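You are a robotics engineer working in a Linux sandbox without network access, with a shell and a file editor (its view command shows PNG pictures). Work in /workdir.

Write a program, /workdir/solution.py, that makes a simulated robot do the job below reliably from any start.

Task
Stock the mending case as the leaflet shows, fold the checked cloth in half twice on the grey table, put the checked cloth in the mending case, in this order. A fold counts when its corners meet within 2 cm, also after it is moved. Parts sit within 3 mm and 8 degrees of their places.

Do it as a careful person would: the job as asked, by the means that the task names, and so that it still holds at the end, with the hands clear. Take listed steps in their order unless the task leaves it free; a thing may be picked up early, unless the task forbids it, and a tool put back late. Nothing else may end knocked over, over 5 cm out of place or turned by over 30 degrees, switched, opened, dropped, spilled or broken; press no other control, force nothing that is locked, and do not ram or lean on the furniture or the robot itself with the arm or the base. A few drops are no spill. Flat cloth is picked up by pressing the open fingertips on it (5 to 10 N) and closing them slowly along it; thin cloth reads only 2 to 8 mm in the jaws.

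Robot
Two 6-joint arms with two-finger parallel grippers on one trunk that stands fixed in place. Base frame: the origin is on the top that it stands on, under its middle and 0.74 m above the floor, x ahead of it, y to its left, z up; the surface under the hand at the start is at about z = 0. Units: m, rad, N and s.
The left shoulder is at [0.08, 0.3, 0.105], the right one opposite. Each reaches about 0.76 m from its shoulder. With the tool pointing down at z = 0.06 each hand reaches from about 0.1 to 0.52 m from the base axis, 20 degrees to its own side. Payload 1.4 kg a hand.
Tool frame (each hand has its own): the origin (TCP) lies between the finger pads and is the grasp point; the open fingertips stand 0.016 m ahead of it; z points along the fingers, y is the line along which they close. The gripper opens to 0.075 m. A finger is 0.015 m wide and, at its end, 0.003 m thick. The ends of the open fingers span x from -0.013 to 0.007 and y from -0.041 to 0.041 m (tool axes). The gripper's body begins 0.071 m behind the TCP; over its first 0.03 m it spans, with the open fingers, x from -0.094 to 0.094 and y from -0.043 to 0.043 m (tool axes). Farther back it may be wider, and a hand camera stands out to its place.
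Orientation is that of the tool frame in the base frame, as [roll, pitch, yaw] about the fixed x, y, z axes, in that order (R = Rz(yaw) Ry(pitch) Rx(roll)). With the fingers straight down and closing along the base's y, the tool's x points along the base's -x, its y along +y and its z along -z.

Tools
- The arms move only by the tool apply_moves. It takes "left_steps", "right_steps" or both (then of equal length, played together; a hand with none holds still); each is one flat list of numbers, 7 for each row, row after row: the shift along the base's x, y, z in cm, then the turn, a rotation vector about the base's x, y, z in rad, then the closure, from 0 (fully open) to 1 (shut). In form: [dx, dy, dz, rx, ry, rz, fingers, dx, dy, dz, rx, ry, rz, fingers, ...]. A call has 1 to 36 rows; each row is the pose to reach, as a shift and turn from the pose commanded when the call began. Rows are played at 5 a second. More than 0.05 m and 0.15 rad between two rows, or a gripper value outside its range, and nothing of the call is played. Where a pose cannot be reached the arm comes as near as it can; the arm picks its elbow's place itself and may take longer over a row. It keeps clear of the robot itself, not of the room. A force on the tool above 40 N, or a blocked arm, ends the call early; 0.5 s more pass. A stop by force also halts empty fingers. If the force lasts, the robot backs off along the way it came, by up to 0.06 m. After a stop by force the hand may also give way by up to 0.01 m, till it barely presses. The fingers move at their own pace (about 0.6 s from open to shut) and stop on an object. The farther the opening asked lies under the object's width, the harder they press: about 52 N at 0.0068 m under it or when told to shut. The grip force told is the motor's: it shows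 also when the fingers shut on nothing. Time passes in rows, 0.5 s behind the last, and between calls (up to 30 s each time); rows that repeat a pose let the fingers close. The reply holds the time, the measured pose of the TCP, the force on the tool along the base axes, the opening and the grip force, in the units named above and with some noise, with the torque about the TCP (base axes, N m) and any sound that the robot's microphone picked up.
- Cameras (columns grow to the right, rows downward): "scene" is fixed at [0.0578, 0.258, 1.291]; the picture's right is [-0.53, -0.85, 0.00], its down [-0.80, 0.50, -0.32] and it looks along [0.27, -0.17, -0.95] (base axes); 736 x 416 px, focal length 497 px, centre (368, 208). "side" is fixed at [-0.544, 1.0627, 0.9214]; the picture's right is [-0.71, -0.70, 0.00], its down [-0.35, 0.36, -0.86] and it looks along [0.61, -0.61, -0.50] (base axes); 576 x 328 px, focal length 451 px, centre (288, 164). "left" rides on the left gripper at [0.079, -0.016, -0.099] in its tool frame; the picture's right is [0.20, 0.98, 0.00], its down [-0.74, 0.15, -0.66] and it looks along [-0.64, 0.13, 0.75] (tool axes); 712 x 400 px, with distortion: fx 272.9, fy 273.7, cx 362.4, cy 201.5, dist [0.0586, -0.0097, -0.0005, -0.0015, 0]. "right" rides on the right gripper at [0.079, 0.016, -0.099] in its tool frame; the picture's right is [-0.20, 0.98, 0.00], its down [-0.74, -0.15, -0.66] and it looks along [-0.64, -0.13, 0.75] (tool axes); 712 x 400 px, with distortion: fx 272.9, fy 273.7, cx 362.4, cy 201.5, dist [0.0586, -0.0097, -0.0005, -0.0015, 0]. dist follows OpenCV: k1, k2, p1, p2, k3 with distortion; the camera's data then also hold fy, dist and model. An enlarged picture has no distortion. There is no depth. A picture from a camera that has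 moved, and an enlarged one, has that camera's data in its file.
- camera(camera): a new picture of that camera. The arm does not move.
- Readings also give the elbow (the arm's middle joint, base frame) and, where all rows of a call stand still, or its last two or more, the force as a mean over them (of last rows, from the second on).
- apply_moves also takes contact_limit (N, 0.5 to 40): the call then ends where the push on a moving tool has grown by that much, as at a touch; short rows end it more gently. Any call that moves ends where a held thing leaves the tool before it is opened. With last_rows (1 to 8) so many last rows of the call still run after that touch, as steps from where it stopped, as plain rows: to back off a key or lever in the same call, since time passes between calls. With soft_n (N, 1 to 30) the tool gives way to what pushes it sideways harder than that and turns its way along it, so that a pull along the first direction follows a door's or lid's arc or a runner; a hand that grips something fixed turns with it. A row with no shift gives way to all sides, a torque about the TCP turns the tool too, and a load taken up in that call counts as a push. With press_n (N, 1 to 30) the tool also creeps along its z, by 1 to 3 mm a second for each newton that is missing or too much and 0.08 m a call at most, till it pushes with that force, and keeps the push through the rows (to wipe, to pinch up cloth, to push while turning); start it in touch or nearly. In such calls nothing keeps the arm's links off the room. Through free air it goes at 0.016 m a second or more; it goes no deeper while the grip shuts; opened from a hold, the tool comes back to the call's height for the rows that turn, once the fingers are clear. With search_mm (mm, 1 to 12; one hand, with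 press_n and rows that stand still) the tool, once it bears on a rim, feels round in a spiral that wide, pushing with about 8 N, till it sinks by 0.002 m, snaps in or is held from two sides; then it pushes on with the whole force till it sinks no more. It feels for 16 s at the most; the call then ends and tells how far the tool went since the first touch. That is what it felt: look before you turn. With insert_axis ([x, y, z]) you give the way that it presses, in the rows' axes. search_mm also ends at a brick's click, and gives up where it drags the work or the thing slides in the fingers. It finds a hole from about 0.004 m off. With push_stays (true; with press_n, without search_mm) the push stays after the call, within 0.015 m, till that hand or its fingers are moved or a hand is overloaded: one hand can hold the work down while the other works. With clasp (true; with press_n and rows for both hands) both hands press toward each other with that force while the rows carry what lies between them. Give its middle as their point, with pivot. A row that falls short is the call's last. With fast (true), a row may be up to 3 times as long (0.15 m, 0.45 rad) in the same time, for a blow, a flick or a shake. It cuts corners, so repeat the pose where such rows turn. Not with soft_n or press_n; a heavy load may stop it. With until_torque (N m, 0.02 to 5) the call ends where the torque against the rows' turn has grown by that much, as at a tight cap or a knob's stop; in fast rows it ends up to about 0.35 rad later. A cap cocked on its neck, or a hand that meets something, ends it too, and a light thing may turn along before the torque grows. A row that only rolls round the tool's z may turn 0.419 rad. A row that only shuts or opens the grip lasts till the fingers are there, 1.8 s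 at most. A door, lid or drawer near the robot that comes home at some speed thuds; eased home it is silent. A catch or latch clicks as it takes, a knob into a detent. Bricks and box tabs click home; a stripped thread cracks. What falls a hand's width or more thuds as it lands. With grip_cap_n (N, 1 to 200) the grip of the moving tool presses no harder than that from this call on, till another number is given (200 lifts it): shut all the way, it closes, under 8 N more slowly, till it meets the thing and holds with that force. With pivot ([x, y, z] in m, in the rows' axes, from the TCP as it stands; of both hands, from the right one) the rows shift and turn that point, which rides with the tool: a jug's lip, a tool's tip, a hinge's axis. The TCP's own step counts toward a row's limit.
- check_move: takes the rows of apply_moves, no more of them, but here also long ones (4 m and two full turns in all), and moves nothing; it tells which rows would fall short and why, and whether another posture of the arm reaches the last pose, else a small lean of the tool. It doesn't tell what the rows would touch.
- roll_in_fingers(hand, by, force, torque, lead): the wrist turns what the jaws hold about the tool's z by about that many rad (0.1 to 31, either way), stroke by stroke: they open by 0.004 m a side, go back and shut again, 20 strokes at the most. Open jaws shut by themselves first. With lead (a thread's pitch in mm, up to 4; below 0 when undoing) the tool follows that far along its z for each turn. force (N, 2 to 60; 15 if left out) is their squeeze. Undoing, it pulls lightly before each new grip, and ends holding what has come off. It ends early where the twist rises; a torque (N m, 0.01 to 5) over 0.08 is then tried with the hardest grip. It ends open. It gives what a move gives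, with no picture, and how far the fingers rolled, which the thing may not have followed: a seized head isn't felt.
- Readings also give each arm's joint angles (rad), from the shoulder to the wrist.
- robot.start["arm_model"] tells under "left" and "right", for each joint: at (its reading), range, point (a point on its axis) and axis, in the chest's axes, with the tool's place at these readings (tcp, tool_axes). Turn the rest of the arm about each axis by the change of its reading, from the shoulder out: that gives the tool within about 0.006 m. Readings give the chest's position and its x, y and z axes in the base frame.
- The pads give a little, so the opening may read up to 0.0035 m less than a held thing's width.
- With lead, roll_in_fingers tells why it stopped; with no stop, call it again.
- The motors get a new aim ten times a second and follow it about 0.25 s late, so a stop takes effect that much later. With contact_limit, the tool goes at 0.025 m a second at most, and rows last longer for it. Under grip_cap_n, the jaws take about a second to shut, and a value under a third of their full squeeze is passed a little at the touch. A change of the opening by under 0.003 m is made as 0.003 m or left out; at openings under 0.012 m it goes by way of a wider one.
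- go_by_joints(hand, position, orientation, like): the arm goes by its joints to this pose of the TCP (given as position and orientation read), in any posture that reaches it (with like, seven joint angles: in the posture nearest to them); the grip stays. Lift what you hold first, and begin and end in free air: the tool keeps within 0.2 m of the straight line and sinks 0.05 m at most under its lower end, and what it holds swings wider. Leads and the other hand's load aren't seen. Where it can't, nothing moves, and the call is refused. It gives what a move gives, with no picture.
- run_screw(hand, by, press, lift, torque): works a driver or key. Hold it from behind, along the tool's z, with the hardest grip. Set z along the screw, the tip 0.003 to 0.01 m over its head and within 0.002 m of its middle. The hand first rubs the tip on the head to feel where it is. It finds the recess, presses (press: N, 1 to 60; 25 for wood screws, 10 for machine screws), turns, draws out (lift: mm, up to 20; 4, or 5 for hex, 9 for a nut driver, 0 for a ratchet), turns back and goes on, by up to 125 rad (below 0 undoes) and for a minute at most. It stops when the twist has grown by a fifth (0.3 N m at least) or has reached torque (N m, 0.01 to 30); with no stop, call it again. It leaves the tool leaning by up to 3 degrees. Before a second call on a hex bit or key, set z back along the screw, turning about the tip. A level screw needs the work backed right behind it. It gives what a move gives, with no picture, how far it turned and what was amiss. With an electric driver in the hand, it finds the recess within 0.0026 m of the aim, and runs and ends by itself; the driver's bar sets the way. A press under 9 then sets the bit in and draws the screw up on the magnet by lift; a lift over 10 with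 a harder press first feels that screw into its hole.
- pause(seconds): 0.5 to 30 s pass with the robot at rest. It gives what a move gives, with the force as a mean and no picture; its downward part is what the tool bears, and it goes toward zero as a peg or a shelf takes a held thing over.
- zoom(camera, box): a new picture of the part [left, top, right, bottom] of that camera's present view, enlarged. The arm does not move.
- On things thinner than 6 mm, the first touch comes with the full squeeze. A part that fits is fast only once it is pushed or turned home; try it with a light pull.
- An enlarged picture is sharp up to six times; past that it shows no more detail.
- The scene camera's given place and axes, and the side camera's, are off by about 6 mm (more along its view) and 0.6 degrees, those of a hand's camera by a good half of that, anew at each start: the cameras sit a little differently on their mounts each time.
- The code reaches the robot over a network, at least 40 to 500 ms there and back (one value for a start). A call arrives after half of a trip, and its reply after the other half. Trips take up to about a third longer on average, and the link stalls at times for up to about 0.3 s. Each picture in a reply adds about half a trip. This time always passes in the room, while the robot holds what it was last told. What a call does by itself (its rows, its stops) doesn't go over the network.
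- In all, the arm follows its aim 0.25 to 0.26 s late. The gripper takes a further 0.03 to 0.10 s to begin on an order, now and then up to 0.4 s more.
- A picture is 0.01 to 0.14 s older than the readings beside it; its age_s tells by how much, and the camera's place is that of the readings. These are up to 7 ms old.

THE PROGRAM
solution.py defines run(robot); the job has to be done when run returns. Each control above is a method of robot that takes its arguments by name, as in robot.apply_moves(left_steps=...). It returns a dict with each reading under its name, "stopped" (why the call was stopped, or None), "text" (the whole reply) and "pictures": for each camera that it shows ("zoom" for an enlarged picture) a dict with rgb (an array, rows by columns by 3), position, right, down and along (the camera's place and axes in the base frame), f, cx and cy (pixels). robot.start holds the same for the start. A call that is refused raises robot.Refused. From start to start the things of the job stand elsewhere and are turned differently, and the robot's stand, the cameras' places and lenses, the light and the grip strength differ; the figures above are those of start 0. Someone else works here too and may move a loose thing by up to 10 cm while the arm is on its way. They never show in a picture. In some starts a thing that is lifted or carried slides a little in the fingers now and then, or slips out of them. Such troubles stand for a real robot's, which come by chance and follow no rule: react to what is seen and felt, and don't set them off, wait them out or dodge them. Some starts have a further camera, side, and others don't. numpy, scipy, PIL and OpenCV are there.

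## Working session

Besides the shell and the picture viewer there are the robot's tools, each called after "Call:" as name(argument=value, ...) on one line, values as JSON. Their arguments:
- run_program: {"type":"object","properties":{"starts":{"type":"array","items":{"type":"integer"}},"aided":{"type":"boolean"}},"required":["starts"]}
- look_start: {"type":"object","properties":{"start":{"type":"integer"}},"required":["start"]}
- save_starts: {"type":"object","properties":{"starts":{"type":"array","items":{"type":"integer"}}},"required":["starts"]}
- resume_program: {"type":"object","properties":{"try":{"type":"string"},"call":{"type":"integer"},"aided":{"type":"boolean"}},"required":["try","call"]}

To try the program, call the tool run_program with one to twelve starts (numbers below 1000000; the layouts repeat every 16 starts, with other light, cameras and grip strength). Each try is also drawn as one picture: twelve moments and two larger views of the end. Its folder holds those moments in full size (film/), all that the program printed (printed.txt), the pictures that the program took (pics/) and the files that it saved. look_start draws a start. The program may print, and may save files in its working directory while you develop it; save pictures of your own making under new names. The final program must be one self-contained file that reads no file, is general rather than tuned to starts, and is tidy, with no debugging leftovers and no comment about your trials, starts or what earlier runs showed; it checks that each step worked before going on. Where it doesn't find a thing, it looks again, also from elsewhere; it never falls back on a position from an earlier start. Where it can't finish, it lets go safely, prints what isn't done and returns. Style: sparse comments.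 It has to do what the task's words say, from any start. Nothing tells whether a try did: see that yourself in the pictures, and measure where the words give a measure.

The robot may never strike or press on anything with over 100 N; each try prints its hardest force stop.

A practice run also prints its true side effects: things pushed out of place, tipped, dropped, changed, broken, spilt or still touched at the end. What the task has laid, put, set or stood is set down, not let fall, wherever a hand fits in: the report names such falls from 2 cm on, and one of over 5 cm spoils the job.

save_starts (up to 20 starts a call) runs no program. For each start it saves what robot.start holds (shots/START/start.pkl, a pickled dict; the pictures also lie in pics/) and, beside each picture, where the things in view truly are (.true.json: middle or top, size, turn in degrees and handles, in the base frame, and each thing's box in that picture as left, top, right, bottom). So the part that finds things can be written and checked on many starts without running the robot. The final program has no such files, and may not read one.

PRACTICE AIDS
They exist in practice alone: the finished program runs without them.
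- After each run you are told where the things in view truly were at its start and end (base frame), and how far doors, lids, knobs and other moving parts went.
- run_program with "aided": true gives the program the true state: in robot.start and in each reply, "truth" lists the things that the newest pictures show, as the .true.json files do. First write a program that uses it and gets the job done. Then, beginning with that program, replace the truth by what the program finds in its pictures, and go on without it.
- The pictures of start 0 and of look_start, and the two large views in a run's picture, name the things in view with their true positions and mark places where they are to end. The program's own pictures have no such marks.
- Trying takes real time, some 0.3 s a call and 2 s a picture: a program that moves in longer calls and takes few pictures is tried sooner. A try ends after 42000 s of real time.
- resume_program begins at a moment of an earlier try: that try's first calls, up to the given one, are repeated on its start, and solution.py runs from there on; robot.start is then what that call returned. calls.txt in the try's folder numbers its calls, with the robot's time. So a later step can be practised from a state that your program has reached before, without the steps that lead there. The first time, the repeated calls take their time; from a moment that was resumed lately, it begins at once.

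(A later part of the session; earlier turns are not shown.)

```bash
cd /workdir && python3 t175.py 208/617 208/618 208/619 208/620 208/621 208/622 208/623 208/616 && python3 -c "
import cv2; im=cv2.imread('v/a.png'); cv2.imwrite('v/a.png',cv2.resize(im,None,fx=.85,fy=.85,interpolation=cv2.INTER_AREA))"; sed -n 600,604p runs/208_start619/calls.txt | cut -c1-300; cat t173.py
```

```text
600 1007.8 s check_move
601 1011.8 s apply_moves
602 1012.1 s check_move
603 1015.5 s apply_moves
604 1015.8 s check_move
import sys,glob,cv2,numpy as np
rows=[]; W=int(sys.argv[1]); H=W*9//16
for spec in sys.argv[2:]:
    run,ns=spec.split(':'); ims=[]
    for n in ns.split(','):
        f=glob.glob(f'runs/{run.replace("/","_start")}/pics/{int(n):03d}_*.png')[0]; im=cv2.resize(cv2.imread(f),(W,H),interpolation=cv2.INTER_AREA); cv2.putText(im,run+' '+n,(5,18),0,.5,(0,255,255),1); ims.append(im)
    rows.append(np.hstack(ims))
cv2.imwrite('v/a.png',np.vstack(rows))
```

View /workdir/v/a.png

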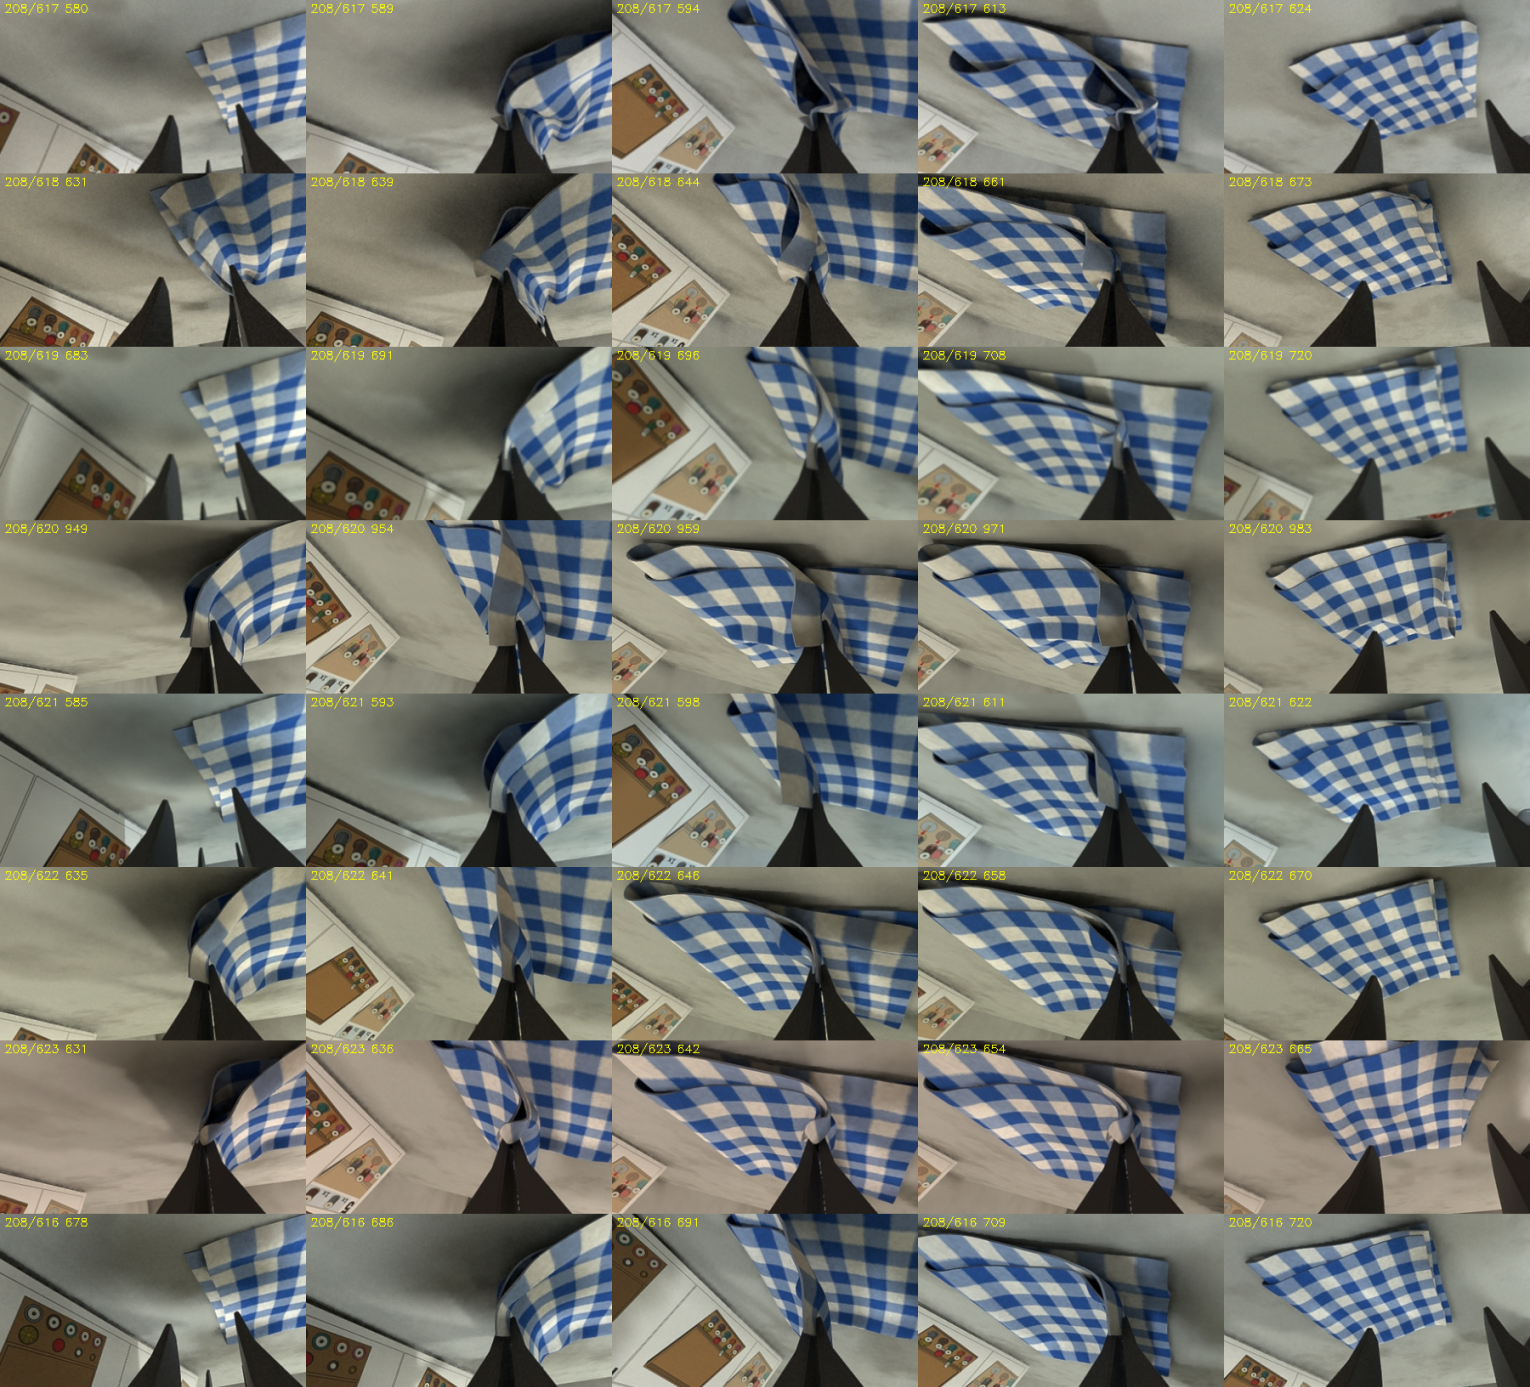

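```bash
cd /workdir && cat > t218.py <<'E'
from t210 import *
import collections
G=collections.defaultdict(list)
for r in R: G[int(r['name'].split('start')[1])].append(r)
rows=[]
for k,g in G.items():
    if len(g)<4: continue
    b=[r['redo'] or r['up']<6 or r['S']>=20 for r in g]
    rows.append((np.mean(b),'%3d n%2d %-22s'%(k,len(g),''.join('R' if r['redo'] else 'L' if r['up']<6 else 'S' if r['S']>=20 else '.' for r in g))+' '.join('%s %5.1f'%(q,np.mean([r[q] for r in g])) for q in('inset','depth','z','dz','dx','dy','Fz','x30','y30'))))
for r in sorted(rows): print('%.2f'%r[0],r[1])
E
python3 t218.py xx '1[6-8]|19[0-5]|20[67]' 2>/dev/null; sed -n 60,128p src/5_robot.py; sed -n 228,242p src/5_robot.py; sed -n 311,327p src/5_robot.py; sed -n 447,478p src/5_robot.py
```

```text
0.00  29 n 5 .....                 inset  31.3 depth  28.6 z   2.6 dz   0.4 dx -18.9 dy   3.4 Fz   9.9 x30 -13.9 y30  -3.7
0.00  93 n 5 .....                 inset  30.4 depth  30.5 z   1.6 dz   0.8 dx -15.7 dy   2.1 Fz  12.3 x30 -12.1 y30  -1.8
0.00 109 n 6 ......                inset  31.3 depth  31.9 z   1.5 dz   0.0 dx -15.1 dy   2.2 Fz  10.8 x30 -10.9 y30   4.4
0.00 400 n 5 .....                 inset  27.4 depth  31.2 z   0.8 dz   0.2 dx -13.2 dy   2.5 Fz  14.3 x30 -12.4 y30   1.8
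0.00 409 n 5 .....                 inset  30.3 depth  31.7 z   2.0 dz   0.2 dx -16.1 dy   2.7 Fz  12.4 x30 -11.3 y30  -0.9
0.00 412 n 5 .....                 inset  34.7 depth  31.2 z   2.0 dz  -0.8 dx -15.7 dy   2.3 Fz  14.9 x30 -13.0 y30   1.4
0.10   6 n10 S.........            inset  30.2 depth  32.5 z   1.4 dz   0.6 dx -17.0 dy   3.8 Fz  13.0 x30 -13.9 y30   0.1
0.11 415 n 9 .....R...             inset  29.1 depth  31.5 z   0.4 dz   0.7 dx -15.9 dy   3.4 Fz  14.3 x30 -11.7 y30   0.0
0.12 406 n 8 ..L.....              inset  29.7 depth  31.8 z   0.6 dz   0.4 dx -16.8 dy   2.0 Fz  14.1 x30 -14.4 y30   0.6
0.12 414 n 8 .L......              inset  29.4 depth  31.5 z   0.9 dz   0.8 dx -17.2 dy   2.3 Fz  14.2 x30 -14.6 y30   0.2
0.14 403 n 7 ......R               inset  34.2 depth  28.4 z   1.7 dz   0.7 dx -16.9 dy   2.2 Fz  14.9 x30 -12.1 y30   0.4
0.20  61 n 5 ....L                 inset  28.8 depth  31.3 z   2.2 dz   0.2 dx -16.6 dy   3.2 Fz  11.0 x30 -12.0 y30  -0.6
0.22 404 n 9 .......LR             inset  28.2 depth  29.4 z   2.2 dz   0.3 dx -15.2 dy   1.8 Fz  14.6 x30 -11.4 y30  -4.9
0.25 405 n 8 ....R.S.              inset  30.6 depth  32.2 z   0.9 dz   0.6 dx -15.1 dy   2.2 Fz  14.6 x30 -12.2 y30   1.4
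0.27  45 n11 S.......S.L           inset  31.4 depth  30.7 z   1.3 dz   0.4 dx -15.8 dy   2.4 Fz  11.3 x30 -12.7 y30   0.2
0.29 410 n 7 .S....R               inset  30.8 depth  32.5 z   1.0 dz   1.0 dx -16.0 dy   3.6 Fz  13.9 x30 -12.9 y30   2.3
0.33   0 n12 ...S.LSL....          inset  28.1 depth  30.6 z   1.4 dz   0.6 dx -17.0 dy   3.9 Fz  12.3 x30 -12.4 y30   0.5
0.33   2 n 9 ..R...RS.             inset  33.2 depth  25.7 z   4.4 dz   0.0 dx -16.9 dy   2.4 Fz  12.9 x30 -13.7 y30  -1.8
0.33   9 n 6 ....LS                inset  30.5 depth  30.2 z   1.8 dz   0.8 dx -16.4 dy   2.4 Fz  12.9 x30 -11.9 y30  -1.2
0.33 401 n 9 ...LS...S             inset  32.6 depth  31.8 z   1.8 dz   0.3 dx -17.3 dy   3.0 Fz  14.5 x30 -12.7 y30  -0.7
0.33 408 n 6 ...R.R                inset  31.2 depth  30.6 z   0.0 dz   0.8 dx -15.5 dy   3.3 Fz  12.5 x30 -12.6 y30  -0.3
0.46  13 n13 ...LSSR...L.R         inset  31.7 depth  30.0 z   2.4 dz   0.7 dx -15.3 dy   2.9 Fz  11.9 x30 -11.4 y30   0.4
0.50  77 n 6 ..LL.S                inset  25.4 depth  31.4 z   0.8 dz   0.5 dx -16.6 dy   4.1 Fz   8.8 x30 -11.7 y30  -1.3
class Arm:
    """One arm. Poses are true ones; only aim, the commanded pose, is in the motors' terms."""

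    def __init__(self, rig, side):
        self.rig, self.room, self.side, self.root = rig, rig.room, side, ROOTS[side]
        self.camera = Camera(rig, side)
        self.take_reading()
        self.aim = self.read_pose
        self.mount = self.given_mount = inverse(self.aim) @ self.camera.frame
        self.offsets = np.zeros(6)
        self.opening = OPEN
        self.held, self.halted = None, False
        self.mirror = np.array([1, 1 if side == 'right' else -1, 1, 1])

    def read(self, key):
        return np.array(self.rig.reading[f'{self.side}_{key}'], float)

    def take_reading(self):
        self.read_pose = pose(self.read('position'), Rotation.from_euler('xyz', self.read('orientation')).as_matrix())

    def read_joints(self):
        return backward(ROOTS[self.side], self.read_pose)

    def true_joints(self, read_pose):
        joints = backward(ROOTS[self.side], read_pose) + self.offsets
        return joints + sag(joints)

    @property
    def joints(self):
        return self.true_joints(self.read_pose)

    @property
    def tool(self):
        return forward(self.root, self.joints)

    @property
    def goal(self):
        return forward(self.root, self.true_joints(self.aim))

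    @property
    def gap(self):
        return float(self.read('finger_gap'))

    @property
    def other(self):
        return self.rig.left if self is self.rig.right else self.rig.right

    def outward(self, point):
        return unit(flat(point - place(self.root)))

    def reaches(self, tools, margin=.015):
        return in_range(backward(self.root, tools) - self.offsets, margin)

    def aim_for(self, tools):
        joints = backward(self.root, np.array(tools))
        return forward(ROOTS[self.side], joints - sag(joints - sag(joints)) - self.offsets)

    def look(self, points=None, arms=()):
        """A view from the hand camera with the hand, the mast and the given arms masked out."""
        fingers = [[[x, side * (self.gap / 2 + y), z] for x, z in FINGER for y in (0, finger_thickness(z))]
                   for side in (1, -1)]
        body = grid([-.098, 0], [-.06, .06], [-.064, -.09])
        screens = [apply(inverse(self.mount), corners) for corners in (*fingers, body)]
        frame = self.tool @ self.mount
        view, given = self.camera.take(frame, screens + outlines(frame, arms), points)
        self.read_pose = given @ inverse(self.given_mount)
        view.frame = self.tool @ self.mount
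        keep(view, self.camera)  #D
        return view
    def quiver(self, tools, strengths):
        """Follow the poses with a small shake of all joints, which cancels their friction."""
        shake = np.outer(strengths * (-1) ** np.arange(len(tools)), QUIVER)
        self.follow([*forward(self.root, backward(self.root, np.array(tools)) + shake), tools[-1], tools[-1]])

    def settle(self, end, step=.015):
        way = line(self.goal, end, step)
        self.quiver(way + [end] * 8, np.r_[np.zeros(len(way)), np.linspace(1.9, .5, 8)])

    def pressing(self, tool, force, push=0 * Z):
        """The pose to command so that the soft joints press the fingertips down with this force, and push them aside."""
        joints = backward(self.root, tool)
        levers = (tip(forward(self.root, joints + 1e-4 * np.eye(6))) - tip(tool)) / 1e-4
        return forward(self.root, joints + levers @ (push - force * Z) / STIFFNESS)

    def calibrate(self, sightings):
        """Fit joint offsets, camera mount and root to pairs of joint readings and camera frames."""
        readings, cameras = map(np.array, zip(*sightings))
        doubt = np.r_[[.04] * 6, [.004] * 3, [.006] * 3, .02, .02, .005, .012, .012, 1e-4]

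        def model(unknown):
            return unknown[:6], nudged(self.given_mount, unknown[6:12]), nudged(ROOTS[self.side], unknown[12:])

        def misses(shares):
            offsets, mount, root = model(shares * doubt)
            miss = backward(root, cameras @ inverse(mount)) - readings - offsets - sag(readings + offsets)
            miss = np.nan_to_num(miss / PLAY, nan=50)
            return np.r_[(miss / (1 + (norm(miss)[:, None] / 6) ** 2) ** .4).ravel(), shares]
        fit = least_squares(misses, np.zeros(18))
        self.offsets, self.mount, self.root = model(fit.x * doubt)
        dev('calibrated', self.side, fit.x * doubt * 1000, 'rms', np.sqrt((fit.fun[:-18].reshape(-1, 6) ** 2).mean(0)) * PLAY * 1000, level=1 if len(sightings) > 8 else 2)  #D

def varied(arm, tools, seen):
    """The tool poses, first those whose posture differs most from the postures seen."""
    joints = backward(arm.root, tools)
    novelty = np.min([norm((joints - old) * [1.5, 1.5, 1, 1, 1.5, .45]) for old in seen], 0)
    return tools[np.argsort(.12 * arm.effort(tools) - novelty)]


def calibrate_on_case(arm, centre):
    """Calibrate an arm on views of the case, taken from all over the area round centre."""
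    case, draw = arm.room.case, arm.rig.random.uniform
    board = apply(case, grid([0, .06], [-.1, 0, .1], [BOARD]))
    sightings, postures = [], []
    arm.other.stand_aside(grid(np.linspace(.1, .55, 8), np.linspace(-.4, .35, 12), [0]))
    arm.set_opening(.015)
    for _ in range(22):
        places = centre + draw([-.15, -.18, .125 if len(sightings) < 3 else .105], [.15, .18, .19], (2500, 3))
        yaws = heading(board.mean(0) + .1 * arm.outward(centre) - places) + draw(-2, 2, 2500)
        tools = pose(places, rot(draw(-.4, .4, (2500, 3)) * [1, 1, 0]) @ hand_down(yaws, draw(-.3, .7, 2500)))
        tools = tools[arm.sees(tools, board).all(1)]
        tools = tools[arm.clearance(tools) > .035]
        arm.go_to_any(varied(arm, tools, postures) if postures else tools[np.argsort(arm.effort(tools))])
        postures.append(arm.joints)
        view = arm.look(apply(case, rectangle(-.05, .3, .14, 0)) if len(sightings) > 2 else None)
        camera = fit_case(view, spot_case(view, case) if len(sightings) < 5 else case, .008)
        if camera is not None:
            sightings.append((arm.read_joints(), case @ camera))
            arm.calibrate(sightings)
        if len(sightings) == 11:
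            break
    if len(sightings) < 5:
        raise Trouble(f'the {arm.side} hand does not see the case well enough')
```

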